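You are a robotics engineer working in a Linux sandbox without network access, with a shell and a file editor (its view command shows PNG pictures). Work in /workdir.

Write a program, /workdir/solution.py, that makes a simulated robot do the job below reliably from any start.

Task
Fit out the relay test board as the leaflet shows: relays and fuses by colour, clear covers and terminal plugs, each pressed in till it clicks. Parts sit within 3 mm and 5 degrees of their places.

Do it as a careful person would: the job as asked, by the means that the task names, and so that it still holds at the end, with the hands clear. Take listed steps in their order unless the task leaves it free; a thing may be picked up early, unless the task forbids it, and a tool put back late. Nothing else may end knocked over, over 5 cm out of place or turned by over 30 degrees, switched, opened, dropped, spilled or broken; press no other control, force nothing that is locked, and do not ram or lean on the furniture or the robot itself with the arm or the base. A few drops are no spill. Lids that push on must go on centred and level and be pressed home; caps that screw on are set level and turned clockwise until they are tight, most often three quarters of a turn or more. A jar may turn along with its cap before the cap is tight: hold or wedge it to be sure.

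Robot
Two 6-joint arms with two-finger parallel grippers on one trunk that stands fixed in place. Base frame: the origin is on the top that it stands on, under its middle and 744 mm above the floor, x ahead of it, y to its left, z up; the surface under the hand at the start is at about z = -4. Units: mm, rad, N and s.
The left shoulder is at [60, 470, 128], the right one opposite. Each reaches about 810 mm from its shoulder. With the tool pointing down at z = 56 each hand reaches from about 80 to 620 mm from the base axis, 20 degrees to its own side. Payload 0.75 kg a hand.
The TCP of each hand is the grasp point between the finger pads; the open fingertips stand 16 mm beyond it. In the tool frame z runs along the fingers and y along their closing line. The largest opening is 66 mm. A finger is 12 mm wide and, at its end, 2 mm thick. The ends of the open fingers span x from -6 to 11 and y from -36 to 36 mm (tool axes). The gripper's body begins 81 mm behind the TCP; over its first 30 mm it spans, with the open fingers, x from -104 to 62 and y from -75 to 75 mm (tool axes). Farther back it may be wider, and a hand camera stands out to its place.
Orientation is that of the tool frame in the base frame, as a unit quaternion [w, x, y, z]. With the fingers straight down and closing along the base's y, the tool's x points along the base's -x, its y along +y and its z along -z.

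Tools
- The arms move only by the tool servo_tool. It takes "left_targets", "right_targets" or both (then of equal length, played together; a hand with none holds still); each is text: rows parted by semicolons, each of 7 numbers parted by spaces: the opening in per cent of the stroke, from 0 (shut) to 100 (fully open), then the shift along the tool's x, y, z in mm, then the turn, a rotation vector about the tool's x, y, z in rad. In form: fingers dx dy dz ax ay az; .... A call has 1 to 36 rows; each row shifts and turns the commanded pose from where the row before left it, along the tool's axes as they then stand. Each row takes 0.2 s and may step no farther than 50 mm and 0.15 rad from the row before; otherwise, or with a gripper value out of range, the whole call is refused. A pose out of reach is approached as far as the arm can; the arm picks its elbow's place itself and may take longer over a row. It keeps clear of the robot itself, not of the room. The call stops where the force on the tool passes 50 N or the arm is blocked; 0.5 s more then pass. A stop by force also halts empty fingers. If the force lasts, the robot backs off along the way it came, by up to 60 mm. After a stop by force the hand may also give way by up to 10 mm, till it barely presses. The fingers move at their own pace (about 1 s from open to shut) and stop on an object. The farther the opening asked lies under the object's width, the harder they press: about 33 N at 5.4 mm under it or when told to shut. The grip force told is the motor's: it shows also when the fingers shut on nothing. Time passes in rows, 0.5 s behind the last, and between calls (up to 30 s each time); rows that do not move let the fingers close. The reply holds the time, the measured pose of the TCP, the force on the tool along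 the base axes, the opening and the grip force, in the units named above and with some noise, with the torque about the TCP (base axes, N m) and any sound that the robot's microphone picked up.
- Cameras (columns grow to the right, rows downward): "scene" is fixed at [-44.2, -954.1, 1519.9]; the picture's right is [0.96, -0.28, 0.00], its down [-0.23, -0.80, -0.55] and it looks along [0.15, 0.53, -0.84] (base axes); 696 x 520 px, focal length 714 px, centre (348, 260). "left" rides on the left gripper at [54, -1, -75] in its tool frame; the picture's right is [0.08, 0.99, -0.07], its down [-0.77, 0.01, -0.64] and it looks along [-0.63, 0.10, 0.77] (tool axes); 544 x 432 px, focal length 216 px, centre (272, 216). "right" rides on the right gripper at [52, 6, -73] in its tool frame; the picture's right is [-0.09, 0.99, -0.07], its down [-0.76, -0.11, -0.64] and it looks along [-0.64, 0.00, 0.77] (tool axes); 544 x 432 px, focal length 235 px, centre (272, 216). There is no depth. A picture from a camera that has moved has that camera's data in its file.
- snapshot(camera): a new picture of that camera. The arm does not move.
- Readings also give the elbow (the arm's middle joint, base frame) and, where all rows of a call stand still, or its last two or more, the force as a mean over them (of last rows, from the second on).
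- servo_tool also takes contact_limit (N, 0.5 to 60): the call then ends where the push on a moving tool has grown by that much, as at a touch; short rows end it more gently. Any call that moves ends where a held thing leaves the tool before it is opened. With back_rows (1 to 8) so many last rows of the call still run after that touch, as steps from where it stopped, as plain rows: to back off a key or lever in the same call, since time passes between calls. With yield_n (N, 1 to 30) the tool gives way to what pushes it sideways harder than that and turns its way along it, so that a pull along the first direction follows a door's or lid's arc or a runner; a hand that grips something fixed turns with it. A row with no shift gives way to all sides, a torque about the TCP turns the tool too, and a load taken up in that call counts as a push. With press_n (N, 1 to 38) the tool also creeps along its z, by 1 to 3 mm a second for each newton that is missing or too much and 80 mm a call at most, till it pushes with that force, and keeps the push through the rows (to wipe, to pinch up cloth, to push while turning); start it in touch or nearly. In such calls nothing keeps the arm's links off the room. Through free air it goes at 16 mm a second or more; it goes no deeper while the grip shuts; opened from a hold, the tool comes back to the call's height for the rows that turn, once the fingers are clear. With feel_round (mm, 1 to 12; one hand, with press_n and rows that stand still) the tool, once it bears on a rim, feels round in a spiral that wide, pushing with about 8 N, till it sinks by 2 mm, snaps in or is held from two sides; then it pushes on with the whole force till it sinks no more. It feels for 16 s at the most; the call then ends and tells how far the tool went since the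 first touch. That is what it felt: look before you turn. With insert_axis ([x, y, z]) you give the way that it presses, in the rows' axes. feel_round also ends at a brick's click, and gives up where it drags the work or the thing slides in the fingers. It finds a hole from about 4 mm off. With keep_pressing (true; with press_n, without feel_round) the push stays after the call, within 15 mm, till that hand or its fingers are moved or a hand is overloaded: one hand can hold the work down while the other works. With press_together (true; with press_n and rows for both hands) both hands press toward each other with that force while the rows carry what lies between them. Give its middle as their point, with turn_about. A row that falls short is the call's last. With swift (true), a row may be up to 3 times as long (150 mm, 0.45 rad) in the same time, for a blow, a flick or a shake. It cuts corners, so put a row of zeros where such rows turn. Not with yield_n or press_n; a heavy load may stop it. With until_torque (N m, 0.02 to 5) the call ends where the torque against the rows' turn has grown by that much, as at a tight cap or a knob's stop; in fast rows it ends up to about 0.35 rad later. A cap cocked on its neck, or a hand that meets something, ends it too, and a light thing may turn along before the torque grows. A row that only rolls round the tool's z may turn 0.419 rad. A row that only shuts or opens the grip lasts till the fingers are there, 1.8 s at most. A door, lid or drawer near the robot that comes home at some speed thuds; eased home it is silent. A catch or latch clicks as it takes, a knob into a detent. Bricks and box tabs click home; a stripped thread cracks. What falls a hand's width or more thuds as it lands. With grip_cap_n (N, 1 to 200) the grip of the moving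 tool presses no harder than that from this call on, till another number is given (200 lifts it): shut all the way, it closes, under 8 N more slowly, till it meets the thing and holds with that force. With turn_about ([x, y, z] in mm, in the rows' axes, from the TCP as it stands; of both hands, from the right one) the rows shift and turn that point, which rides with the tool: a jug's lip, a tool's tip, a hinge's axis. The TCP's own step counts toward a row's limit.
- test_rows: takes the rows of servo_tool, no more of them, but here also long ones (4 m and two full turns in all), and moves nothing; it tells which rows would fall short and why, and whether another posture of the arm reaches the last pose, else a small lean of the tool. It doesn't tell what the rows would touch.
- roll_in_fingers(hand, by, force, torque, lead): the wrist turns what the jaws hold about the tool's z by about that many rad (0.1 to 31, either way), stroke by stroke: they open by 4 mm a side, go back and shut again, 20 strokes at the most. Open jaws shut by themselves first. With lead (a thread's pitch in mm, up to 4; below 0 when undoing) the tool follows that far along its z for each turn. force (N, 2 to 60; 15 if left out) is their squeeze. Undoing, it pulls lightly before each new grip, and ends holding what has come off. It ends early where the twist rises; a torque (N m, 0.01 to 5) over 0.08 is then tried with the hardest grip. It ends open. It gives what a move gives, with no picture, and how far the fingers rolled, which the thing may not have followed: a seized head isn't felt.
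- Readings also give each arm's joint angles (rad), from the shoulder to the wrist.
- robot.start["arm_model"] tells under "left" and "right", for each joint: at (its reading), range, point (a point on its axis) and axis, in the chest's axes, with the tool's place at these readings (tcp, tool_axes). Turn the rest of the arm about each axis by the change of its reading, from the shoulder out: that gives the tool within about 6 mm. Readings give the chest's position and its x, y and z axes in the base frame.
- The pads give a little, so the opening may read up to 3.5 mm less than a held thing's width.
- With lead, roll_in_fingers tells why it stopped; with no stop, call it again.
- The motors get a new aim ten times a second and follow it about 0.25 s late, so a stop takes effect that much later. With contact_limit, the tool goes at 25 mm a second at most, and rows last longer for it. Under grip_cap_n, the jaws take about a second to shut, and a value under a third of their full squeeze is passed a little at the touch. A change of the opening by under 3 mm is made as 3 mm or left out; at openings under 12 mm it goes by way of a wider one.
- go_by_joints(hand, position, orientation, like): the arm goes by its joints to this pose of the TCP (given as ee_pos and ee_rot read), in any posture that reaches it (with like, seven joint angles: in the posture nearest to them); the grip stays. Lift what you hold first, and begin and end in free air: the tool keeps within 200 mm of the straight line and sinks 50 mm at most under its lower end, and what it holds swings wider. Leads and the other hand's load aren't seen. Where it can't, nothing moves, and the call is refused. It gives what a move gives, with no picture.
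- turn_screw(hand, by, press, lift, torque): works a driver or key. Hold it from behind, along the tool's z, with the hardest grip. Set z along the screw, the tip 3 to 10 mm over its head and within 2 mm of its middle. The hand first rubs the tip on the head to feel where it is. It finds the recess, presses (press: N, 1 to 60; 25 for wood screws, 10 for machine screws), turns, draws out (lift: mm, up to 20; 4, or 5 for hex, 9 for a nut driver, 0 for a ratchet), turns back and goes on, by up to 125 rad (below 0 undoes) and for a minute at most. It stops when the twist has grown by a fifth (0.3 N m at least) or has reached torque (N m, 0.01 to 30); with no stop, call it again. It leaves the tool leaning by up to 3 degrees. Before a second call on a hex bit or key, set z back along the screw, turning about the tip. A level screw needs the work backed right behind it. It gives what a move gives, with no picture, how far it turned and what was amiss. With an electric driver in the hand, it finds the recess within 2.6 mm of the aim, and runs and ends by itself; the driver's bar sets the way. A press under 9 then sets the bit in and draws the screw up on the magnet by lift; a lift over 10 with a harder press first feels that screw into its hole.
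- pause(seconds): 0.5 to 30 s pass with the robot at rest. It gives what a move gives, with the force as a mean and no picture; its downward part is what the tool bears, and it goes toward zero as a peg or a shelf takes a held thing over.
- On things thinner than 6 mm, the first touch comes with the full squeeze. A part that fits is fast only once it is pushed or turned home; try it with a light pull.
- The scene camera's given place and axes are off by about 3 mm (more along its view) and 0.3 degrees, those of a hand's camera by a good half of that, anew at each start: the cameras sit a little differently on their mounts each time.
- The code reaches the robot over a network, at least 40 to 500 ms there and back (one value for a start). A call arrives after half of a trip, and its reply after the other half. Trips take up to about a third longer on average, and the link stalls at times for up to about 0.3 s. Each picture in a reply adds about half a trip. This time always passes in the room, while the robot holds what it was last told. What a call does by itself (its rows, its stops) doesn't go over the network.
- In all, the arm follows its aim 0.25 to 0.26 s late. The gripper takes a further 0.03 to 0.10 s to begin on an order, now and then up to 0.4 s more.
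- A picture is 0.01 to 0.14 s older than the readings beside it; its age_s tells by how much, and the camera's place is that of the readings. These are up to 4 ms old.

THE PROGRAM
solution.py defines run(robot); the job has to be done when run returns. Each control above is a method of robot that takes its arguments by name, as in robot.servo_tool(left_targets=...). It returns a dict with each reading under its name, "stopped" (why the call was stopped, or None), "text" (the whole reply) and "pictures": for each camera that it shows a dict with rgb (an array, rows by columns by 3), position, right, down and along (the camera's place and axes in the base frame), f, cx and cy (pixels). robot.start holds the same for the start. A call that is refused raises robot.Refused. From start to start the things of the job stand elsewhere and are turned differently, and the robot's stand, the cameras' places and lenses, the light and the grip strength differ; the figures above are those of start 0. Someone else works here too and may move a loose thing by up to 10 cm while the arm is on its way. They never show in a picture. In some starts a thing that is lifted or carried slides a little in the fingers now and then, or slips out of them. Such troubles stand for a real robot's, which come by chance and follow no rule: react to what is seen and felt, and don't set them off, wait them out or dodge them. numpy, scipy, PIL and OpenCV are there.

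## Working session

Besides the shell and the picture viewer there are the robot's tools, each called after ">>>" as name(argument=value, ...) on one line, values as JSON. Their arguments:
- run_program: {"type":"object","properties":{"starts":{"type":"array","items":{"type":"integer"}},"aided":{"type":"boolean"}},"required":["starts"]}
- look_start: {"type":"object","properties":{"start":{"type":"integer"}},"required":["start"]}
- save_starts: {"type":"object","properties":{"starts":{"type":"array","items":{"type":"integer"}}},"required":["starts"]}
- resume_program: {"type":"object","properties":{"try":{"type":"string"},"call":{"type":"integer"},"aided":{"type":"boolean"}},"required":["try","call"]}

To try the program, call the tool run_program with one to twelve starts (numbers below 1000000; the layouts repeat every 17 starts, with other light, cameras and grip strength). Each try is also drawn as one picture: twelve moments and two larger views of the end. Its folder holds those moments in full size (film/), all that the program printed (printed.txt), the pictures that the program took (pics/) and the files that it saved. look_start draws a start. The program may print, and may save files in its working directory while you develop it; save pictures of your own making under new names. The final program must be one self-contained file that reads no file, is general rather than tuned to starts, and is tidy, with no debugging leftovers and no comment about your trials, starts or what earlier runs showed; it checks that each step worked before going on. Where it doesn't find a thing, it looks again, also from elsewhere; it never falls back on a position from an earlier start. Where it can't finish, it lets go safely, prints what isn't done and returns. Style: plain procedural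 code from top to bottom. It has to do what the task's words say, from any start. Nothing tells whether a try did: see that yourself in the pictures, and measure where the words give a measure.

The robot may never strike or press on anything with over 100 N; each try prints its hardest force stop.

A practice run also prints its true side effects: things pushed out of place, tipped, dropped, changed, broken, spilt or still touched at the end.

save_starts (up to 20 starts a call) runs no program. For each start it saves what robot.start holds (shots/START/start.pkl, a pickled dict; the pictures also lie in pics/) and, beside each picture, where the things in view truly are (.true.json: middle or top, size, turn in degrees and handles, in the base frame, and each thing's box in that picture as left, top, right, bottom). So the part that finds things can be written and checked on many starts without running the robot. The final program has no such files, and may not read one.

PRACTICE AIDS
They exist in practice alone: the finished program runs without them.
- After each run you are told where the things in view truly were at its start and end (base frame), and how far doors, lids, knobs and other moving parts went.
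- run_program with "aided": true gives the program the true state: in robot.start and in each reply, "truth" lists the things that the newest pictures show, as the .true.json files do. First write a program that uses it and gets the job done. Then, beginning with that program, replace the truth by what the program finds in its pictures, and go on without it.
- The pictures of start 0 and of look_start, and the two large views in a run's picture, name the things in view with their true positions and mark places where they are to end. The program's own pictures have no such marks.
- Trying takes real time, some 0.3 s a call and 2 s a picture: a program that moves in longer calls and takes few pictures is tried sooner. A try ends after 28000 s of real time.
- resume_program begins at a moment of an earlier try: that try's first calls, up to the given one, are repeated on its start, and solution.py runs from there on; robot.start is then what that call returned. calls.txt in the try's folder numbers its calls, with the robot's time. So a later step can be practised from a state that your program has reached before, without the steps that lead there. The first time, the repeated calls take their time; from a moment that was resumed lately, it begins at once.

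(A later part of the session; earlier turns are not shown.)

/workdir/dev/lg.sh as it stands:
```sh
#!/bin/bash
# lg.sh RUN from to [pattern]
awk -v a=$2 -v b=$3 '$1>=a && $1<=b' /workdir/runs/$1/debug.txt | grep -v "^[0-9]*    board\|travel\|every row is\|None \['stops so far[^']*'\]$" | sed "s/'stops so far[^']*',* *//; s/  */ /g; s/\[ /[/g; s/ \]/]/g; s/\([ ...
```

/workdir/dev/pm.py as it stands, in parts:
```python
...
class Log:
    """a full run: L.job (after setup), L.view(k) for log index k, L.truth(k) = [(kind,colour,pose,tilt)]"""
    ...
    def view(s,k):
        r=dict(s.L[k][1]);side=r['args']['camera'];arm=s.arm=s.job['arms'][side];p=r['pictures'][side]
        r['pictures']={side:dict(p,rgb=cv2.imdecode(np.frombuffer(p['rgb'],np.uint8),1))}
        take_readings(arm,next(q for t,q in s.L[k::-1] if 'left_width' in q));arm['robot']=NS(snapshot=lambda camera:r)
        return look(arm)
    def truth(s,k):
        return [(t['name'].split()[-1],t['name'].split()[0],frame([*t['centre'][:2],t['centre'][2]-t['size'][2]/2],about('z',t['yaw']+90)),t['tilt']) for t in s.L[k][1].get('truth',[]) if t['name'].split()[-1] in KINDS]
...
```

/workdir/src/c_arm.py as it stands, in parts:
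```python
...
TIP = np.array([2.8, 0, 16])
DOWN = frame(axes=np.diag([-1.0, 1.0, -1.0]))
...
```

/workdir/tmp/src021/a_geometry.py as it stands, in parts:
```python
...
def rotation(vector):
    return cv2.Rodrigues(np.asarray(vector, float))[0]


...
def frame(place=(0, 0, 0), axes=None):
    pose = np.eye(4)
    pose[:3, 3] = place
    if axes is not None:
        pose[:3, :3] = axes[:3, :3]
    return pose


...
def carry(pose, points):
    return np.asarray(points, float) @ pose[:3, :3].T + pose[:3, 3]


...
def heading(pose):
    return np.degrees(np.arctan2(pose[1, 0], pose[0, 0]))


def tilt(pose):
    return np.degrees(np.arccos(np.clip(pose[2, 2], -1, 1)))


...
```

>>> run_program(starts=[38,39,40,42,43,44,45,46,47,48,50,51], aided=true)

```text
start 38: the program ran to its end; ended at 2797 s after 1274 calls; force stops 78, the hardest at 63 N; side effects: none; picture: runs/025_start38/film.png
truly, at the start (base frame, mm): blue relay middle [216.0, 287.0, 14.0], turned 146.0 degrees; yellow relay middle [186.0, 184.0, 14.0], turned -91.0 degrees; yellow relay middle [192.0, 238.0, 14.0], turned -110.0 degrees; blue relay middle [201.0, 359.0, 14.0], turned -102.0 degrees; relay cover middle [275.0, 346.0, 14.0], turned 2.0 degrees; relay cover middle [281.0, 285.0, 14.0], turned 159.0 degrees; relay cover middle [279.0, 226.0, 14.0], turned 178.0 degrees; relay cover middle [278.0, 171.0, 14.0], turned 162.0 degrees; red fuse middle [295.0, -265.0, 11.0], turned -99.0 degrees; red fuse middle [286.0, -319.0, 11.0], turned -99.0 degrees; blue fuse middle [303.0, -212.0, 11.0], turned -99.0 degrees; red fuse middle [278.0, -372.0, 11.0], turned -99.0 degrees; terminal plug middle [209.0, -197.0, 8.0], turned -99.0 degrees; terminal plug middle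 [220.0, -250.0, 8.0], turned -105.0 degrees; terminal plug middle [192.0, -304.0, 8.0], turned -99.0 degrees; terminal plug middle [183.0, -357.0, 8.0], turned -99.0 degrees
truly, at the end (base frame, mm): blue relay middle [280.0, 175.0, 14.0], turned -93.0 degrees; yellow relay middle [272.0, -56.0, 34.0], turned -95.0 degrees; yellow relay middle [277.0, -3.0, 34.0], turned -95.0 degrees; blue relay middle [267.0, -110.0, 34.0], turned -95.0 degrees; relay cover middle [282.0, 51.0, 40.0], turned 85.0 degrees; relay cover middle [277.0, -2.0, 40.0], turned 85.0 degrees; relay cover middle [272.0, -56.0, 40.0], turned -96.0 degrees; relay cover middle [268.0, -110.0, 40.0], turned -95.0 degrees; red fuse middle [224.0, -105.0, 28.0], turned -95.0 degrees; red fuse middle [238.0, 56.0, 27.0], turned -95.0 degrees; blue fuse middle [229.0, -52.0, 27.0], turned -96.0 degrees; red fuse middle [233.0, 2.0, 27.0], turned -95.0 degrees; terminal plug middle [190.0, -49.0, 24.0], turned -95.0 degrees; terminal plug middle [195.0, 5.0, 24.0], turned -95.0 degrees; terminal plug middle [185.0, -102.0, 24.0], turned -95.0 degrees; terminal plug middle [200.0, 59.0, 24.0], turned -95.0 degrees
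Not fitted: blue relay 1

start 39: the program ran to its end; ended at 1098 s after 610 calls; force stops 1, the hardest at 50 N; side effects: none; picture: runs/025_start39/film.png
truly, at the start (base frame, mm): blue relay middle [217.0, -205.0, 14.0], turned 72.0 degrees; yellow relay middle [213.0, -263.0, 14.0], turned -38.0 degrees; yellow relay middle [204.0, -372.0, 14.0], turned -108.0 degrees; blue relay middle [197.0, -316.0, 14.0], turned -31.0 degrees; relay cover middle [304.0, -218.0, 14.0], turned -127.0 degrees; relay cover middle [309.0, -271.0, 14.0], turned 75.0 degrees; relay cover middle [295.0, -324.0, 14.0], turned 120.0 degrees; relay cover middle [275.0, -387.0, 14.0], turned 86.0 degrees; red fuse middle [376.0, 318.0, 12.0], turned -95.0 degrees; red fuse middle [372.0, 264.0, 12.0], turned -95.0 degrees; blue fuse middle [381.0, 373.0, 12.0], turned -95.0 degrees; red fuse middle [367.0, 209.0, 12.0], turned -95.0 degrees; terminal plug middle [284.0, 381.0, 8.0], turned -95.0 degrees; terminal plug middle [280.0, 326.0, 8.0], turned -95.0 degrees; terminal plug middle [275.0, 272.0, 8.0], turned -95.0 degrees; terminal plug middle [270.0, 218.0, 8.0], turned -95.0 degrees
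truly, at the end (base frame, mm): blue relay middle [313.0, 78.0, 34.0], turned -89.0 degrees; yellow relay middle [313.0, 23.0, 34.0], turned -90.0 degrees; yellow relay middle [313.0, -32.0, 34.0], turned -90.0 degrees; blue relay middle [313.0, -87.0, 34.0], turned -89.0 degrees; relay cover middle [313.0, 77.0, 41.0], turned -89.0 degrees; relay cover middle [313.0, 22.0, 41.0], turned 90.0 degrees; relay cover middle [313.0, -32.0, 41.0], turned 90.0 degrees; relay cover middle [313.0, -87.0, 41.0], turned -90.0 degrees; red fuse middle [268.0, 77.0, 28.0], turned -89.0 degrees; red fuse middle [268.0, 22.0, 28.0], turned -90.0 degrees; blue fuse middle [268.0, -33.0, 28.0], turned -90.0 degrees; red fuse middle [269.0, -88.0, 28.0], turned 90.0 degrees; terminal plug middle [229.0, 77.0, 25.0], turned -90.0 degrees; terminal plug middle [229.0, 22.0, 25.0], turned -90.0 degrees; terminal plug middle [229.0, -33.0, 25.0], turned -90.0 degrees; terminal plug middle [229.0, -87.0, 25.0], turned -90.0 degrees
All parts are fitted.

start 40: the program ran to its end; ended at 1061 s after 514 calls; force stops 0; side effects: none; picture: runs/025_start40/film.png
truly, at the start (base frame, mm): blue relay middle [347.0, 322.0, 15.0], turned -24.0 degrees; yellow relay middle [381.0, 358.0, 15.0], turned -141.0 degrees; yellow relay middle [350.0, 265.0, 15.0], turned -168.0 degrees; blue relay middle [302.0, 219.0, 15.0], turned -130.0 degrees; relay cover middle [453.0, 359.0, 14.0], turned 79.0 degrees; relay cover middle [458.0, 295.0, 14.0], turned 165.0 degrees; relay cover middle [444.0, 238.0, 14.0], turned 64.0 degrees; relay cover middle [430.0, 190.0, 14.0], turned -117.0 degrees; red fuse middle [345.0, -328.0, 11.0], turned 54.0 degrees; red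 fuse middle [328.0, -369.0, 12.0], turned -126.0 degrees; blue fuse middle [392.0, -282.0, 12.0], turned -126.0 degrees; red fuse middle [296.0, -413.0, 12.0], turned -126.0 degrees; terminal plug middle [314.0, -225.0, 8.0], turned -126.0 degrees; terminal plug middle [282.0, -269.0, 8.0], turned -126.0 degrees; terminal plug middle [266.0, -327.0, 8.0], turned -118.0 degrees; terminal plug middle [218.0, -356.0, 8.0], turned -126.0 degrees
truly, at the end (base frame, mm): blue relay middle [335.0, -86.0, 34.0], turned -97.0 degrees; yellow relay middle [348.0, 21.0, 34.0], turned -97.0 degrees; yellow relay middle [341.0, -33.0, 34.0], turned -98.0 degrees; blue relay middle [355.0, 75.0, 34.0], turned -97.0 degrees; relay cover middle [355.0, 75.0, 41.0], turned 83.0 degrees; relay cover middle [348.0, 21.0, 41.0], turned 83.0 degrees; relay cover middle [341.0, -32.0, 41.0], turned -98.0 degrees; relay cover middle [335.0, -86.0, 41.0], turned 83.0 degrees; red fuse middle [311.0, 80.0, 28.0], turned -97.0 degrees; red fuse middle [291.0, -81.0, 28.0], turned 83.0 degrees; blue fuse middle [298.0, -27.0, 28.0], turned 82.0 degrees; red fuse middle [304.0, 27.0, 29.0], turned 83.0 degrees; terminal plug middle [259.0, -22.0, 25.0], turned -97.0 degrees; terminal plug middle [272.0, 85.0, 25.0], turned -97.0 degrees; terminal plug middle [265.0, 32.0, 25.0], turned -97.0 degrees; terminal plug middle [252.0, -76.0, 25.0], turned -97.0 degrees
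All parts are fitted.

start 42: the program ran to its end; ended at 1241 s after 572 calls; force stops 0; side effects: none; picture: runs/025_start42/film.png
truly, at the start (base frame, mm): blue relay middle [231.0, 224.0, 16.0], turned -146.0 degrees; yellow relay middle [226.0, 292.0, 16.0], turned 111.0 degrees; yellow relay middle [248.0, 144.0, 16.0], turned 39.0 degrees; blue relay middle [202.0, 337.0, 16.0], turned -137.0 degrees; relay cover middle [328.0, 350.0, 16.0], turned 103.0 degrees; relay cover middle [326.0, 289.0, 16.0], turned -155.0 degrees; relay cover middle [333.0, 231.0, 16.0], turned -160.0 degrees; relay cover middle [340.0, 173.0, 16.0], turned 3.0 degrees; red fuse middle [343.0, -315.0, 13.0], turned -100.0 degrees; red fuse middle [333.0, -371.0, 13.0], turned -100.0 degrees; blue fuse middle [353.0, -259.0, 13.0], turned -100.0 degrees; red fuse middle [323.0, -428.0, 13.0], turned -100.0 degrees; terminal plug middle [253.0, -242.0, 9.0], turned -100.0 degrees; terminal plug middle [233.0, -354.0, 9.0], turned -100.0 degrees; terminal plug middle [223.0, -410.0, 9.0], turned -100.0 degrees; leaflet middle [555.0, -146.0, 123.0], turned -92.0 degrees
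truly, at the end (base frame, mm): blue relay middle [296.0, -112.0, 37.0], turned -96.0 degrees; yellow relay middle [302.0, -55.0, 37.0], turned -97.0 degrees; yellow relay middle [309.0, 1.0, 37.0], turned -97.0 degrees; blue relay middle [316.0, 58.0, 37.0], turned -97.0 degrees; relay cover middle [316.0, 58.0, 44.0], turned 83.0 degrees; relay cover middle [309.0, 2.0, 44.0], turned -97.0 degrees; relay cover middle [302.0, -55.0, 44.0], turned -97.0 degrees; relay cover middle [296.0, -112.0, 44.0], turned 83.0 degrees; red fuse middle [263.0, 8.0, 30.0], turned -97.0 degrees; red fuse middle [270.0, 64.0, 30.0], turned 82.0 degrees; blue fuse middle [256.0, -49.0, 30.0], turned 83.0 degrees; red fuse middle [250.0, -105.0, 30.0], turned -97.0 degrees; terminal plug middle [209.0, -101.0, 27.0], turned -96.0 degrees; terminal plug middle [215.0, -44.0, 27.0], turned -97.0 degrees; terminal plug middle [229.0, 69.0, 27.0], turned -97.0 degrees; terminal plug middle [222.0, 12.0, 27.0], turned -97.0 degrees
All parts are fitted.

start 43: the program ran to its end; ended at 1120 s after 500 calls; force stops 0; side effects: none; picture: runs/025_start43/film.png
truly, at the start (base frame, mm): blue relay middle [271.0, 204.0, 24.0], turned 126.0 degrees; yellow relay middle [246.0, 375.0, 24.0], turned -143.0 degrees; yellow relay middle [272.0, 263.0, 24.0], turned 93.0 degrees; blue relay middle [262.0, 310.0, 24.0], turned 98.0 degrees; relay cover middle [348.0, 373.0, 23.0], turned -67.0 degrees; relay cover middle [353.0, 319.0, 23.0], turned 95.0 degrees; relay cover middle [338.0, 264.0, 23.0], turned -67.0 degrees; relay cover middle [370.0, 205.0, 23.0], turned 116.0 degrees; red fuse middle [404.0, -290.0, 21.0], turned -70.0 degrees; red fuse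 middle [413.0, -358.0, 20.0], turned 95.0 degrees; blue fuse middle [370.0, -233.0, 20.0], turned 100.0 degrees; red fuse middle [444.0, -400.0, 21.0], turned -70.0 degrees; terminal plug middle [287.0, -270.0, 17.0], turned -70.0 degrees; terminal plug middle [307.0, -325.0, 17.0], turned -70.0 degrees; terminal plug middle [327.0, -380.0, 17.0], turned -70.0 degrees; terminal plug middle [347.0, -435.0, 17.0], turned -70.0 degrees
truly, at the end (base frame, mm): blue relay middle [310.0, 56.0, 45.0], turned -84.0 degrees; yellow relay middle [322.0, -60.0, 46.0], turned -84.0 degrees; yellow relay middle [316.0, -2.0, 45.0], turned -84.0 degrees; blue relay middle [329.0, -118.0, 46.0], turned -83.0 degrees; relay cover middle [310.0, 56.0, 52.0], turned -84.0 degrees; relay cover middle [316.0, -2.0, 52.0], turned -84.0 degrees; relay cover middle [323.0, -60.0, 52.0], turned -84.0 degrees; relay cover middle [329.0, -118.0, 52.0], turned 97.0 degrees; red fuse middle [282.0, -123.0, 39.0], turned -83.0 degrees; red fuse middle [262.0, 52.0, 39.0], turned 96.0 degrees; blue fuse middle [275.0, -65.0, 39.0], turned 96.0 degrees; red fuse middle [269.0, -7.0, 39.0], turned -84.0 degrees; terminal plug middle [221.0, 46.0, 35.0], turned -84.0 degrees; terminal plug middle [240.0, -128.0, 35.0], turned -84.0 degrees; terminal plug middle [233.0, -70.0, 35.0], turned -84.0 degrees; terminal plug middle [227.0, -12.0, 35.0], turned -84.0 degrees
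All parts are fitted.

start 44: the program ran to its end; ended at 1208 s after 577 calls; force stops 0; side effects: none; picture: runs/025_start44/film.png
truly, at the start (base frame, mm): blue relay middle [195.0, 247.0, 21.0], turned 35.0 degrees; yellow relay middle [226.0, 207.0, 21.0], turned 32.0 degrees; yellow relay middle [215.0, 296.0, 21.0], turned -28.0 degrees; blue relay middle [218.0, 144.0, 21.0], turned 137.0 degrees; relay cover middle [287.0, 320.0, 21.0], turned 114.0 degrees; relay cover middle [288.0, 265.0, 21.0], turned 179.0 degrees; relay cover middle [319.0, 204.0, 21.0], turned -31.0 degrees; relay cover middle [311.0, 152.0, 21.0], turned -133.0 degrees; red fuse middle [377.0, -349.0, 18.0], turned -93.0 degrees; red fuse middle [374.0, -399.0, 18.0], turned -93.0 degrees; blue fuse middle [379.0, -298.0, 18.0], turned -93.0 degrees; red fuse middle [372.0, -450.0, 18.0], turned -93.0 degrees; terminal plug middle [289.0, -293.0, 15.0], turned -93.0 degrees; terminal plug middle [287.0, -344.0, 15.0], turned -93.0 degrees; terminal plug middle [284.0, -395.0, 15.0], turned -93.0 degrees; terminal plug middle [299.0, -436.0, 15.0], turned -88.0 degrees
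truly, at the end (base frame, mm): blue relay middle [334.0, 10.0, 40.0], turned -84.0 degrees; yellow relay middle [340.0, -40.0, 40.0], turned -83.0 degrees; yellow relay middle [346.0, -91.0, 39.0], turned -85.0 degrees; blue relay middle [352.0, -141.0, 39.0], turned -83.0 degrees; relay cover middle [334.0, 10.0, 45.0], turned -84.0 degrees; relay cover middle [340.0, -40.0, 45.0], turned -84.0 degrees; relay cover middle [346.0, -91.0, 45.0], turned -84.0 degrees; relay cover middle [351.0, -141.0, 45.0], turned 97.0 degrees; red fuse middle [310.0, -145.0, 34.0], turned -84.0 degrees; red fuse middle [299.0, -44.0, 34.0], turned -83.0 degrees; blue fuse middle [305.0, -96.0, 34.0], turned -83.0 degrees; terminal plug middle [274.0, -150.0, 30.0], turned -84.0 degrees; terminal plug middle [268.0, -99.0, 30.0], turned -84.0 degrees; terminal plug middle [263.0, -49.0, 30.0], turned -84.0 degrees; drink bottle middle [161.0, -226.0, 111.0], turned -79.0 degrees; fuse tray middle [326.0, -374.0, 6.0], turned -93.0 degrees
All parts are fitted.

start 45: the program ran to its end; ended at 956 s after 516 calls; force stops 0; side effects: none; picture: runs/025_start45/film.png
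truly, at the start (base frame, mm): blue relay middle [198.0, 241.0, 22.0], turned -26.0 degrees; yellow relay middle [176.0, 308.0, 22.0], turned -173.0 degrees; yellow relay middle [192.0, 136.0, 22.0], turned 77.0 degrees; blue relay middle [201.0, 180.0, 22.0], turned 71.0 degrees; relay cover middle [279.0, 314.0, 22.0], turned 11.0 degrees; relay cover middle [285.0, 256.0, 22.0], turned 5.0 degrees; relay cover middle [292.0, 198.0, 22.0], turned 14.0 degrees; relay cover middle [298.0, 139.0, 22.0], turned -100.0 degrees; red fuse middle [374.0, -317.0, 19.0], turned -83.0 degrees; red fuse middle [368.0, -387.0, 18.0], turned 112.0 degrees; blue fuse middle [367.0, -259.0, 19.0], turned -83.0 degrees; red fuse middle [388.0, -433.0, 19.0], turned -83.0 degrees; terminal plug middle [264.0, -272.0, 15.0], turned -83.0 degrees; terminal plug middle [271.0, -330.0, 15.0], turned -83.0 degrees; terminal plug middle [278.0, -387.0, 15.0], turned -83.0 degrees; terminal plug middle [285.0, -445.0, 15.0], turned -83.0 degrees
truly, at the end (base frame, mm): blue relay middle [313.0, 25.0, 43.0], turned -83.0 degrees; yellow relay middle [320.0, -33.0, 43.0], turned -82.0 degrees; yellow relay middle [328.0, -91.0, 43.0], turned -83.0 degrees; blue relay middle [335.0, -148.0, 43.0], turned -82.0 degrees; relay cover middle [313.0, 25.0, 50.0], turned -83.0 degrees; relay cover middle [320.0, -33.0, 50.0], turned -83.0 degrees; relay cover middle [328.0, -91.0, 50.0], turned -83.0 degrees; relay cover middle [335.0, -148.0, 50.0], turned -83.0 degrees; red fuse middle [266.0, 19.0, 36.0], turned -83.0 degrees; red fuse middle [288.0, -154.0, 36.0], turned 97.0 degrees; blue fuse middle [281.0, -96.0, 36.0], turned -83.0 degrees; red fuse middle [273.0, -39.0, 37.0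], turned -83.0 degrees; terminal plug middle [239.0, -102.0, 33.0], turned -83.0 degrees; terminal plug middle [224.0, 13.0, 33.0], turned -82.0 degrees; terminal plug middle [232.0, -44.0, 33.0], turned -83.0 degrees; terminal plug middle [246.0, -160.0, 33.0], turned -83.0 degrees
All parts are fitted.

start 46: the program ran to its end; ended at 1079 s after 554 calls; force stops 0; side effects: none; picture: runs/025_start46/film.png
truly, at the start (base frame, mm): blue relay middle [231.0, 386.0, 19.0], turned 149.0 degrees; yellow relay middle [262.0, 329.0, 19.0], turned -96.0 degrees; yellow relay middle [272.0, 216.0, 19.0], turned 14.0 degrees; blue relay middle [238.0, 270.0, 19.0], turned 79.0 degrees; relay cover middle [340.0, 387.0, 19.0], turned 65.0 degrees; relay cover middle [360.0, 333.0, 19.0], turned 97.0 degrees; relay cover middle [352.0, 282.0, 19.0], turned 4.0 degrees; relay cover middle [373.0, 221.0, 19.0], turned -96.0 degrees; red fuse middle [231.0, -182.0, 16.0], turned -41.0 degrees; red fuse middle [269.0, -215.0, 16.0], turned -41.0 degrees; blue fuse middle [193.0, -149.0, 16.0], turned -41.0 degrees; red fuse middle [308.0, -248.0, 16.0], turned -41.0 degrees; terminal plug middle [134.0, -217.0, 13.0], turned -41.0 degrees; terminal plug middle [172.0, -250.0, 13.0], turned -41.0 degrees; terminal plug middle [210.0, -283.0, 13.0], turned -41.0 degrees; terminal plug middle [249.0, -317.0, 13.0], turned -41.0 degrees
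truly, at the end (base frame, mm): blue relay middle [330.0, -27.0, 38.0], turned -83.0 degrees; yellow relay middle [317.0, 74.0, 37.0], turned -82.0 degrees; yellow relay middle [324.0, 23.0, 37.0], turned -82.0 degrees; blue relay middle [311.0, 124.0, 37.0], turned -83.0 degrees; relay cover middle [311.0, 124.0, 43.0], turned 97.0 degrees; relay cover middle [317.0, 74.0, 43.0], turned 97.0 degrees; relay cover middle [324.0, 24.0, 43.0], turned -82.0 degrees; relay cover middle [331.0, -27.0, 43.0], turned -82.0 degrees; red fuse middle [270.0, 119.0, 31.0], turned -83.0 degrees; red fuse middle [290.0, -32.0, 31.0], turned 98.0 degrees; blue fuse middle [283.0, 19.0, 31.0], turned -82.0 degrees; red fuse middle [276.0, 69.0, 31.0], turned -82.0 degrees; terminal plug middle [233.0, 114.0, 28.0], turned -82.0 degrees; terminal plug middle [240.0, 64.0, 28.0], turned -82.0 degrees; terminal plug middle [253.0, -37.0, 28.0], turned -82.0 degrees; terminal plug middle [247.0, 13.0, 28.0], turned -82.0 degrees
All parts are fitted.

start 47: the program ran to its end; ended at 1130 s after 512 calls; force stops 0; side effects: none; picture: runs/025_start47/film.png
truly, at the start (base frame, mm): blue relay middle [105.0, 316.0, 19.0], turned 163.0 degrees; yellow relay middle [97.0, 252.0, 19.0], turned -44.0 degrees; yellow relay middle [106.0, 200.0, 19.0], turned -83.0 degrees; blue relay middle [134.0, 145.0, 19.0], turned 10.0 degrees; relay cover middle [194.0, 346.0, 19.0], turned -8.0 degrees; relay cover middle [211.0, 290.0, 19.0], turned 26.0 degrees; relay cover middle [214.0, 233.0, 19.0], turned 135.0 degrees; relay cover middle [229.0, 180.0, 19.0], turned -173.0 degrees; red fuse middle [356.0, -270.0, 16.0], turned -81.0 degrees; red fuse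 middle [364.0, -320.0, 16.0], turned 99.0 degrees; blue fuse middle [349.0, -220.0, 16.0], turned -81.0 degrees; red fuse middle [372.0, -370.0, 16.0], turned -81.0 degrees; terminal plug middle [261.0, -234.0, 13.0], turned -81.0 degrees; terminal plug middle [268.0, -284.0, 13.0], turned -81.0 degrees; terminal plug middle [276.0, -333.0, 13.0], turned -81.0 degrees; terminal plug middle [283.0, -383.0, 13.0], turned -81.0 degrees
truly, at the end (base frame, mm): blue relay middle [224.0, 46.0, 37.0], turned -78.0 degrees; yellow relay middle [244.0, -53.0, 37.0], turned -78.0 degrees; yellow relay middle [234.0, -3.0, 37.0], turned -79.0 degrees; blue relay middle [254.0, -101.0, 37.0], turned -79.0 degrees; relay cover middle [224.0, 46.0, 43.0], turned -79.0 degrees; relay cover middle [234.0, -3.0, 43.0], turned -79.0 degrees; relay cover middle [244.0, -52.0, 43.0], turned -78.0 degrees; relay cover middle [254.0, -101.0, 43.0], turned 102.0 degrees; red fuse middle [194.0, -10.0, 31.0], turned -78.0 degrees; red fuse middle [184.0, 39.0, 31.0], turned 102.0 degrees; blue fuse middle [203.0, -60.0, 31.0], turned -78.0 degrees; red fuse middle [214.0, -109.0, 31.0], turned -78.0 degrees; terminal plug middle [178.0, -117.0, 28.0], turned -79.0 degrees; terminal plug middle [158.0, -18.0, 28.0], turned -78.0 degrees; terminal plug middle [168.0, -67.0, 28.0], turned -78.0 degrees; terminal plug middle [148.0, 31.0, 28.0], turned -79.0 degrees
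All parts are fitted.

start 48: the program ran to its end; ended at 1098 s after 518 calls; force stops 1, the hardest at 50 N; side effects: none; picture: runs/025_start48/film.png
truly, at the start (base frame, mm): blue relay middle [90.0, 258.0, 20.0], turned -118.0 degrees; yellow relay middle [136.0, 208.0, 20.0], turned -10.0 degrees; yellow relay middle [165.0, 151.0, 20.0], turned -113.0 degrees; blue relay middle [189.0, 85.0, 20.0], turned -153.0 degrees; relay cover middle [168.0, 298.0, 20.0], turned -72.0 degrees; relay cover middle [185.0, 242.0, 20.0], turned 88.0 degrees; relay cover middle [225.0, 190.0, 20.0], turned 0.0 degrees; relay cover middle [274.0, 135.0, 20.0], turned -155.0 degrees; red fuse middle [359.0, -322.0, 17.0], turned -72.0 degrees; red fuse middle [376.0, -373.0, 17.0], turned -72.0 degrees; blue fuse middle [342.0, -270.0, 17.0], turned -72.0 degrees; red fuse middle [393.0, -425.0, 17.0], turned -72.0 degrees; terminal plug middle [250.0, -300.0, 13.0], turned -72.0 degrees; terminal plug middle [267.0, -352.0, 13.0], turned -72.0 degrees; terminal plug middle [284.0, -404.0, 13.0], turned -72.0 degrees; terminal plug middle [319.0, -450.0, 13.0], turned -65.0 degrees
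truly, at the end (base frame, mm): blue relay middle [315.0, 8.0, 40.0], turned -88.0 degrees; yellow relay middle [320.0, -102.0, 40.0], turned -88.0 degrees; yellow relay middle [318.0, -47.0, 40.0], turned -88.0 degrees; blue relay middle [323.0, -155.0, 40.0], turned -88.0 degrees; relay cover middle [315.0, 8.0, 46.0], turned -87.0 degrees; relay cover middle [318.0, -47.0, 46.0], turned -88.0 degrees; relay cover middle [320.0, -101.0, 46.0], turned -87.0 degrees; relay cover middle [323.0, -156.0, 46.0], turned 92.0 degrees; red fuse middle [273.0, -48.0, 33.0], turned -88.0 degrees; red fuse middle [278.0, -158.0, 33.0], turned -87.0 degrees; blue fuse middle [276.0, -103.0, 33.0], turned -88.0 degrees; red fuse middle [271.0, 6.0, 33.0], turned -87.0 degrees; terminal plug middle [236.0, -105.0, 30.0], turned -88.0 degrees; terminal plug middle [234.0, -51.0, 30.0], turned -87.0 degrees; terminal plug middle [232.0, 4.0, 30.0], turned -87.0 degrees; terminal plug middle [239.0, -160.0, 30.0], turned -87.0 degrees
All parts are fitted.

start 50: the program ran to its end; ended at 1059 s after 531 calls; force stops 0; side effects: none; picture: runs/025_start50/film.png
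truly, at the start (base frame, mm): blue relay middle [167.0, 163.0, 20.0], turned 151.0 degrees; yellow relay middle [170.0, 220.0, 20.0], turned 27.0 degrees; yellow relay middle [154.0, 286.0, 20.0], turned 32.0 degrees; blue relay middle [152.0, 342.0, 20.0], turned 86.0 degrees; relay cover middle [224.0, 359.0, 20.0], turned -19.0 degrees; relay cover middle [232.0, 301.0, 20.0], turned -101.0 degrees; relay cover middle [245.0, 249.0, 20.0], turned -113.0 degrees; relay cover middle [275.0, 193.0, 20.0], turned 105.0 degrees; red fuse middle [343.0, -218.0, 18.0], turned -79.0 degrees; red fuse middle [353.0, -270.0, 18.0], turned -79.0 degrees; blue fuse middle [333.0, -166.0, 18.0], turned -79.0 degrees; red fuse middle [355.0, -339.0, 17.0], turned 114.0 degrees; terminal plug middle [240.0, -183.0, 14.0], turned -79.0 degrees; terminal plug middle [250.0, -235.0, 14.0], turned -79.0 degrees; terminal plug middle [260.0, -287.0, 14.0], turned -79.0 degrees; terminal plug middle [270.0, -339.0, 14.0], turned -79.0 degrees
truly, at the end (base frame, mm): blue relay middle [291.0, -62.0, 40.0], turned -77.0 degrees; yellow relay middle [280.0, -10.0, 40.0], turned -77.0 degrees; yellow relay middle [267.0, 41.0, 39.0], turned -77.0 degrees; blue relay middle [255.0, 93.0, 39.0], turned -77.0 degrees; relay cover middle [255.0, 93.0, 46.0], turned -77.0 degrees; relay cover middle [267.0, 42.0, 46.0], turned -76.0 degrees; relay cover middle [279.0, -10.0, 46.0], turned 103.0 degrees; relay cover middle [291.0, -62.0, 46.0], turned 102.0 degrees; red fuse middle [225.0, 31.0, 33.0], turned -77.0 degrees; red fuse middle [213.0, 83.0, 33.0], turned 103.0 degrees; blue fuse middle [237.0, -20.0, 33.0], turned -77.0 degrees; red fuse middle [249.0, -72.0, 34.0],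 turned 103.0 degrees; terminal plug middle [212.0, -80.0, 30.0], turned -76.0 degrees; terminal plug middle [200.0, -29.0, 30.0], turned -77.0 degrees; terminal plug middle [187.0, 23.0, 30.0], turned -77.0 degrees; terminal plug middle [175.0, 75.0, 30.0], turned -77.0 degrees
All parts are fitted.

start 51: the program ran to its end; ended at 1164 s after 534 calls; force stops 0; side effects: none; picture: runs/025_start51/film.png
truly, at the start (base frame, mm): blue relay middle [223.0, 337.0, 19.0], turned -119.0 degrees; yellow relay middle [256.0, 386.0, 19.0], turned -21.0 degrees; yellow relay middle [245.0, 262.0, 19.0], turned 159.0 degrees; blue relay middle [249.0, 209.0, 19.0], turned -64.0 degrees; relay cover middle [323.0, 383.0, 18.0], turned -159.0 degrees; relay cover middle [324.0, 318.0, 18.0], turned 21.0 degrees; relay cover middle [351.0, 267.0, 18.0], turned 15.0 degrees; relay cover middle [351.0, 213.0, 18.0], turned -172.0 degrees; red fuse middle [331.0, -296.0, 16.0], turned -108.0 degrees; red fuse middle [316.0, -345.0, 16.0], turned -108.0 degrees; blue fuse middle [357.0, -243.0, 16.0], turned 79.0 degrees; red fuse middle [287.0, -399.0, 15.0], turned 70.0 degrees; terminal plug middle [262.0, -220.0, 12.0], turned -108.0 degrees; terminal plug middle [246.0, -269.0, 12.0], turned -108.0 degrees; terminal plug middle [230.0, -317.0, 12.0], turned -108.0 degrees; terminal plug middle [215.0, -365.0, 12.0], turned -108.0 degrees
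truly, at the end (base frame, mm): blue relay middle [290.0, 72.0, 37.0], turned -84.0 degrees; yellow relay middle [296.0, 22.0, 37.0], turned -84.0 degrees; yellow relay middle [302.0, -28.0, 37.0], turned -83.0 degrees; blue relay middle [307.0, -78.0, 37.0], turned -83.0 degrees; relay cover middle [290.0, 72.0, 43.0], turned -84.0 degrees; relay cover middle [296.0, 22.0, 43.0], turned 97.0 degrees; relay cover middle [302.0, -28.0, 43.0], turned 97.0 degrees; relay cover middle [307.0, -79.0, 43.0], turned 97.0 degrees; red fuse middle [249.0, 68.0, 32.0], turned 97.0 degrees; red fuse middle [255.0, 17.0, 31.0], turned 96.0 degrees; blue fuse middle [261.0, -33.0, 31.0], turned 96.0 degrees; red fuse middle [266.0, -83.0, 31.0], turned -84.0 degrees; terminal plug middle [230.0, -87.0, 28.0], turned -83.0 degrees; terminal plug middle [213.0, 63.0, 28.0], turned -84.0 degrees; terminal plug middle [224.0, -37.0, 28.0], turned -83.0 degrees; terminal plug middle [219.0, 13.0, 28.0], turned -83.0 degrees
All parts are fitted.
```

```bash
cd /workdir; cp -r src tmp/src025; for s in 38 39 40 42 43 44 45 46 47 48 50 51; do python dev/st.py 025_start$s | sed -E 's/(STOP ){3,}/STOPxN /g' | grep -v -E '^[0-9]+ [rb]f[0-9]: (i P[0-9]+[lr][0-9,-]+>rest \.+snap|P[0-9]+[lr][0-9,-]+ pop \.+snap) *$' | cut -c1-260; done
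```

```text
025_start38 
52 br4: i P23l0,0>rest 
80 br4: i(0.98 y0 t1|rel 132 110 10 y1 t0) P2r0,0 ..snap 
br1 yr3 yr2 
188 cc4: i P6l0,32 pop SLID .............STOP 
289 cc4: i(1.45 y93 t88|cov 106 -74 10 y93 t0) P37r0,-90>rest 
317 cc4: i(1.33 y0 t0|cov 104 -161 10 y1 t0) P0r0,0 ...snap 
cc3 cc2 cc1 bf3 rf1 rf2 rf4 gp1 gp2 gp3 
632 gp4: i P0r0,0 ...snap L1 i(1.12 y42 t94|rel 372 76 7 y-135 t95) 
668 br1: i(1.10 y40 t94|rel 372 76 7 y-135 t95) P168l0,135>rest STOP LOST L2 i(1.10 y42 t94|rel 372 76 7 y-135 t95) 
714 br1: i(1.11 y42 t94|rel 372 76 7 y-135 t95) P180l180,-135>rest LOST L1 i(1.11 y40 t94|rel 372 76 7 y-135 t95) 
752 br1: i(1.12 y41 t94|rel 372 76 7 y-135 t95) P195l0,90>rest 
791 br1: i(1.02 y179 t94|rel 276 224 11 y2 t95) P58l0,45>rest 
815 br1: i(0.74 y73 t1|rel 278 172 14 y46 t0) P19l0,0 SLID .STOP .STOP .STOP .STOP ..STOP ..STOP ..STOP ..STOP . 
867 br1: i(1.08 y-5 t0|rel 277 178 14 y-4 t0) P19l0,0 .STOP SLID .STOP ..STOP .STOP ..STOP ..STOP ..STOP .STOP SLID . 
917 br1: i(1.05 y-3 t1|rel 279 171 14 y-2 t0) P19l0,0 .STOP .STOP .STOP ..STOP .STOP ...STOP .STOP ..STOP . 
967 br1: i(1.06 y-1 t1|rel 281 170 14 y0 t0) P19l0,0 SLID .STOP .STOP .STOP .STOP .STOP .STOP ..STOP .STOP ..STOP .STOP . 
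1018 br1: i(1.07 y-5 t1|rel 279 178 14 y-5 t0) P19l0,0 .STOP .STOP .STOP .STOP .STOP ..STOP ..STOP ..STOP .. 
1068 br1: i(1.09 y-5 t1|rel 275 179 14 y-4 t0) P19l0,0 .STOP .STOP ..STOP .STOP ..STOP .STOP .STOP ..STOP .. 
1119 br1: i(1.08 y-3 t0|rel 275 179 14 y-2 t0) P19l0,0 SLID .STOP .STOP .STOP .STOP .STOP ..STOP ..STOP ..STOP .STOP . 
1171 br1: i(1.05 y-3 t0|rel 280 175 14 y-2 t0) P19l0,0 .STOP .STOP .STOP ..STOP ..STOP .STOP .STOP ..STOP .. 
1221 br1: i(1.06 y-4 t0|rel 279 180 14 y-3 t0) P19l0,0 SLID .STOP .STOP .STOP .STOP ..STOP .STOP ..STOP ..STOP .STOP . 

025_start39 br1 
91 br4: i P0r0,0 n0.23 SLID .SLID ........ 
145 br4: i(0.98 y-157 t1|rel 126 -44 11 y-158 t0) P0r0,0 ..snap 
175 yr2: i P0r0,0 ...STOP 
yr3 
233 cc1: i P3r0,22 .....SLID . 
cc4 cc1 cc2 cc3 bf3 rf4 rf2 rf1 gp4 gp3 gp2 gp1 
025_start40 br4 br4 br1 yr3 yr2 cc4 cc3 cc2 cc1 bf3 
rf2 rf4 gp1 gp2 gp3 gp4 
025_start42 br4 br1 yr3 yr2 cc4 cc3 cc2 cc1 bf3 
302 rf1: i P2r0,12 ....BIAS ...snap 
rf2 rf4 gp1 gp2 
446 gp3: i P82r270,22 .....BIAS ..SLID ....SLID .BIAS .....snap L0x6 L1 i(0.97 y-7 t4|plu 250 -241 9 y-9 t4) 
539 gp4: i(1.06 y-9 t4|plu 250 -241 9 y-9 t4) P0r0,0 ...snap 

025_start43 br4 br1 yr3 yr2 cc4 cc3 cc2 cc1 bf3 rf1 rf2 rf4 gp1 gp2 gp3 gp4 
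025_start44 br4 
82 br1: i P2l180,0 ...SLID .. 
br1 yr3 yr2 cc4 cc3 cc2 cc1 bf3 rf1 
390 rf2: i P0r0,0 ....BIAS ...snap 
rf4 gp1 gp2 gp3 gp4 
025_start45 br4 br1 yr3 yr2 cc4 
183 cc3: i P18l90,22 n0.01 LOST L0 L1 i(1.65 y108 t0|cov 219 162 22 y108 t0) 
205 cc3: i(1.57 y108 t1|cov 219 162 22 y108 t0) P8r180,32 SLID ....snap 
cc2 cc1 bf3 rf1 rf2 rf4 gp1 gp2 gp3 gp4 
025_start46 br4 br1 yr3 yr2 cc4 cc3 cc2 cc1 bf3 
294 rf1: i P115r180,-135>rest n0.27 
rf2 
410 rf4: i(1.25 y-38 t89|fus 445 -200 0 y-45 t88) P62r0,45 ....snap 
gp1 gp2 gp3 gp4 
025_start47 br4 br1 br1 yr3 yr2 cc4 cc3 cc2 cc1 bf3 rf1 rf2 rf4 gp1 gp2 gp3 gp4 
025_start48 
52 br4: i P0r0,0 ..SLID .snap 
br1 
115 yr3: i P8l90,22 .....STOP 
yr2 cc4 cc3 cc2 cc1 bf3 rf1 rf2 rf4 gp1 gp2 gp3 gp4 
025_start50 br4 br1 br1 br1 yr3 yr2 cc4 cc3 
236 cc2: i P1l0,0 n0.01 LOST L0 L1 i(1.68 y-11 t1|cov 165 318 20 y-11 t0) 
258 cc2: i(1.67 y-11 t0|cov 165 318 20 y-11 t0) P0l0,0 ...snap 
cc1 bf3 rf1 rf2 rf4 gp1 gp2 gp3 gp4 
025_start51 
52 br4: i P16l90,45 n0.05 LOST L1 i(1.02 y-30 t0|rel 269 332 19 y-30 t0) 
70 br4: i P24l0,0>rest 
91 br4: i(1.04 y0 t0|rel 132 111 15 y1 t0) P4r0,-12 ..snap 
122 br1: i(1.07 y-31 t0|rel 269 332 19 y-30 t0) P0l0,0 ..snap 
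yr3 yr2 cc4 cc3 cc2 cc1 bf3 rf1 rf2 rf4 gp1 gp2 gp3 gp4 
```

View /workdir/runs/025_start38/film.png

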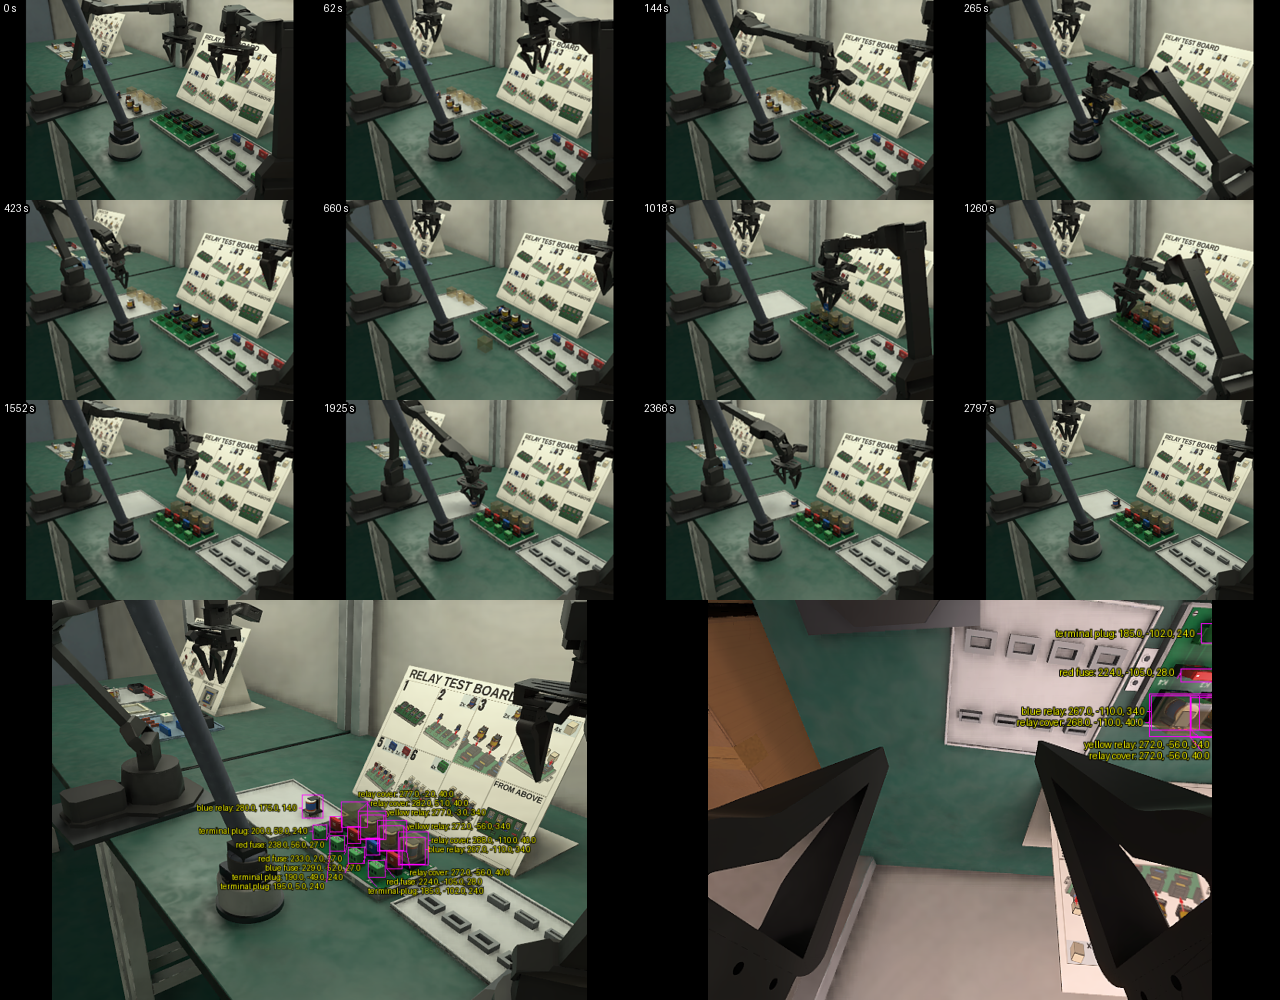

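```bash
cd /workdir && dev/lg.sh 025_start38 186 292 | cut -c1-200 | head -70
```

```text
188 check 0.56 [-0.3 -0.6 -1.4 0.1 1.7 0.5] T:rel 277 -3 34 y-5 t0
188 === fill clear cover 4 []
191 inspect False ('clear', 0.7, 1.4, 71.2, 1.1) T:cov 278 171 14 y-108 t0
193 plan 5.6 ('left', (0, 32)) (2.4, 45.8) (3.1, 45.8) seat
196 near 0.76 1.35 [0.2 -1.3 1.4 -0.4 -0.4 0.1] [0.9 2 -1.5] T:cov 278 171 14 y-108 t0
197 down [0.7 -0.3 0.1] [1.1 -0.3 5]
198 grip 31.5 32.87
200 held 0.77 [-0.1 -0.2 0.3 -0.1 -0.1 0.1] T:cov 280 170 78 y-108 t0
201 ! None ['heard: pop']
204 SLID 0.31 0.68 [12.5 -0.2 3.2 0.6 25.9 0.9]
204 gauge [-11.2 2 45.4 -0.6 25.5 -0.8] q 0.73 held [0 0 0 0 0 0] F 0.1 T:cov 269 -112 85 y-6 t26
206 gauge [-9.7 0.5 39.7 -0.6 16.7 -0.5] q 0.7 held [0 -0.2 -0.1 0.2 -0.1 0.1] F -2.0 T:cov 271 -111 80 y-6 t18
208 gauge [-10 1.5 39.1 -0.5 16.6 -0.7] q 0.66 held [0 -0.1 -0.1 0.1 -0.2 0] F 2.9 T:cov 271 -112 79 y-6 t18
210 gauge [-10 1.5 36.9 -0.7 16.6 -0.8] q 0.68 held [0 -0.1 -0.1 0.2 -0.2 0.1] F 2.2 T:cov 271 -112 77 y-6 t18
212 gauge [-10 1.5 36.9 -0.8 16.6 -0.8] q 0.68 held [0 -0.1 -0.1 0.2 -0.2 0] F 1.8 T:cov 271 -112 77 y-6 t18
214 gauge [-10 1.6 36.9 -0.7 16.6 -0.7] q 0.67 held [0 -0.1 -0.1 0.1 -0.2 0] F 2.2 T:cov 271 -112 77 y-6 t18
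216 gauge [-10 1.6 36.9 -0.6 16.5 -0.8] q 0.68 held [0 -0.1 -0.1 0.1 -0.3 0] F 3.6 T:cov 271 -112 77 y-6 t18
218 gauge [-10.1 1.7 36.8 -0.7 16.6 -0.9] q 0.69 held [0 -0.1 0 0.2 -0.2 0] F 4.0 T:cov 271 -112 77 y-6 t18
220 gauge [-10.2 1.6 39.7 -0.5 16.5 -0.7] q 0.68 held [0 -0.1 -0.1 0.1 -0.3 0] F -3.3 T:cov 271 -112 80 y-6 t18
222 gauge [-10 1.2 37.1 -0.7 16.5 -0.8] q 0.68 held [0 -0.2 0 0.2 -0.3 0] F 1.2 T:cov 271 -112 78 y-6 t18
224 gauge [-10.3 2.2 41.2 -0.2 16.7 -0.7] q 0.67 held [0 -0.1 -0.1 0.1 -0.2 0] F -2.0 T:cov 271 -112 82 y-6 t18
226 gauge [-10.3 2.3 41.1 -0.2 16.8 -0.7] q 0.69 held [0 -0.1 -0.1 0.1 -0.2 0] F -1.6 T:cov 271 -112 82 y-6 t18
228 gauge [-10.4 2.5 45.3 0 16.9 -0.5] q 0.68 held [0 -0.1 -0.2 0.1 -0.1 0] F -1.6 T:cov 271 -113 86 y-6 t18
242 check 0.46 [-0.3 -0.7 0.6 -0.3 0.1 -0.1] T:rel 267 -111 34 y-5 t1
246 press 9 [-3.1 -4.4 15.3] [0 -0.1 0.7] False 0.0
247 press 16 [-0.1 -1.1 25.2] [0.3 -0.2 0.7] False 0.0
248 press 23 [-0.5 -0.8 33] [0 -0.1 0.7] False 0.0
249 press 30 [-4.9 -7.3 34.8] [0.4 -0.3 0.7] False 0.0
250 press 37 [-1.6 -1.8 43.2] [0 -0.2 0.3] False 0.0
257 check 0.52 [-0.4 -0.4 0.4 0.1 0.6 0.1] T:rel 272 -57 34 y-5 t1
261 press 9 [-3.2 -4.6 17.3] [-0.3 0.7 0.9] False 0.0
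262 press 16 [1.4 3.5 26.2] [-0.3 0.7 0.9] False 0.0
263 press 23 [3 4.2 34.9] [-0.2 1.1 0.9] False 0.0
264 press 30 [-3.4 -5.8 41.3] [-0.5 0.6 0.4] False 0.0
265 press 35 [-1.5 -2.8 45.4] [-0.5 0.6 0.4] False 0.0
273 check 0.57 [-0.4 -0.7 -0.9 0.1 1.5 -0.2] T:rel 277 -3 34 y-5 t0
277 press 9 [4.9 -7.7 7.9] [-0.4 0.2 -0.3] False 0.0
278 press 16 [-2.9 5.1 17.6] [0.1 0.1 0.2] False 0.0
279 press 23 [0.4 2.5 29.5] [0.1 0.2 -0.2] False 0.0
280 press 30 [3.8 -6.4 30.1] [0.1 0.1 0.2] False 0.0
281 press 37 [-6 14.3 39.4] [0.8 0.1 0.3] False 0.0
282 ! stopped in row 6 (left hand): the force on the tool passed its limit at 51 N (the readings are from after the stop); the commanded pose is now the measured one ['st
289 check 0.09 [0 -0.1 -2.5 -0.9 0.3 -0.8] T:rel 287 28 35 y-8 t86
289 === fill clear cover 4 []
```

```bash
cd /workdir && grep -n "^20[01] " runs/025_start38/debug.txt | cut -c1-200; cat > tmp/t1.py <<'EOF'
exec(open('/workdir/dev/pm.py').read())
L=Log('025_start38');job=L.job
v=L.view(200);arm=L.arm
print(job['floor'],job['board'][:3,3],job['size'],arm['pose'][:3,3],arm['joints'])
r=L.L[201][1];rows=[np.array(x.split(),float) for x in r['args']['left_targets'].split(';')]
p=arm['pose'].copy()
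for row in rows:
    p=p@frame(row[1:4],rotation(row[4:]));print(carry(p,TIP).round(1),round(heading(p@DOWN)),round(tilt(p@DOWN)))
print(r['text'][:600])
print([(k,p[:3,3]) for k,c,p,t in L.truth(200) if k in('relay','cover')])
EOF
python tmp/t1.py
```

```text
189:200 held 0.77 [-0.1 -0.2  0.3 -0.1 -0.1  0.1] T:cov 280 170 78 y-108 t0
190:200 travel left [0]
191:201   ! None ['heard: pop']
-7.64376083561514 [237.14 -27.39   6.8 ] 0.9961493663308697 [286.58 178.47  89.64] [0.62 0.03 2.11 0.69 0.96 1.49]
[283.1 169.1  71.1] 71 30
[283.5 167.4  70.8] 69 30
[284.  165.4  70.9] 67 30
[285.3 160.4  71.1] 60 29
[286.6 155.3  71.3] 54 28
[287.9 150.3  71.3] 48 27
[289.2 145.3  71.3] 42 26
[290.4 140.3  71.3] 36 25
[291.7 135.3  71.1] 30 24
[292.9 130.3  70.9] 25 23
[294.1 125.2  70.7] 19 23
[295.4 120.2  70.4] 14 22
[296.6 115.1  70.1] 9 20
[297.8 110.   69.8] 3 19
[298.9 104.8  69.5] -2 18
[300.1  99.7  69.1] -7 17
[301.2  94.5  68.7] -12 16
[302.3  89.2  68.4] -17 15
[303.3  83.9  68. ] -22 14
[304.3  78.6  67.6] -27 13
[305.3  73.2  67.3] -33 12
[306.2  67.8  67. ] -38 11
[307.   62.4  66.7] -43 10
[307.8  56.8  66.4] -48 9
[308.5  51.3  66.2] -53 8
[309.   45.7  66. ] -58 7
[309.5  40.1  65.8] -63 6
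[309.9  34.4  65.7] -69 5
[310.2  28.7  65.7] -74 4
[310.4  23.   65.6] -79 4
[310.4  17.2  65.7] -84 5
[310.3  11.5  65.8] -89 5
[310.1   5.7  66. ] -93 6
[309.7  -0.1  66.2] -98 7
[309.1  -5.9  66.5] -103 8
[308.4 -11.6  66.8] -108 9
time_s: 499.6
left_ee_pos: [308.5, -11.3, 99.9]
left_ee_rot: [0.056, 0.798, 0.599, 0.037]
left_wrist_force: [-5.8, 10.3, -2.1]
left_torque: [-0.25, 0.0, 0.04]
left_width: 31.5
left_grip_force: 22.9
left_joint angles: [1.129, 0.63, 0.0, 1.065, -0.098, 1.351, -0.709]
left_elbow: [156.0, 266.8, 335.0]
right_ee_pos: [200.4, -373.6, 274.8]
right_ee_rot: [0.006, -0.001, 1.0, 0.018]
right_wrist_force: [3.6, 2.4, 3.7]
right_torque: [0.07, -0.26, -0.05]
right_width: 65.8
right_grip_force: 0.1
right_joint angles: [0.572, -0.628, 0.0, 1.967, 0.026, 1.772, 0.576]
right_elbow: [-48.0, -539.1, 406.0]
left j
[('relay', array([282.,  51.,  14.])), ('relay', array([272., -57.,  14.])), ('relay', array([277.,  -3.,  14.])), ('relay', array([ 267., -110.,   14.])), ('cover', array([275. , 346. ,  -5.5])), ('cover', array([281. , 285. ,  -5.5])), ('cover', array([280. , 226. ,  -5.5])), ('cover', array([280. , 170. ,  58.5]))]
```

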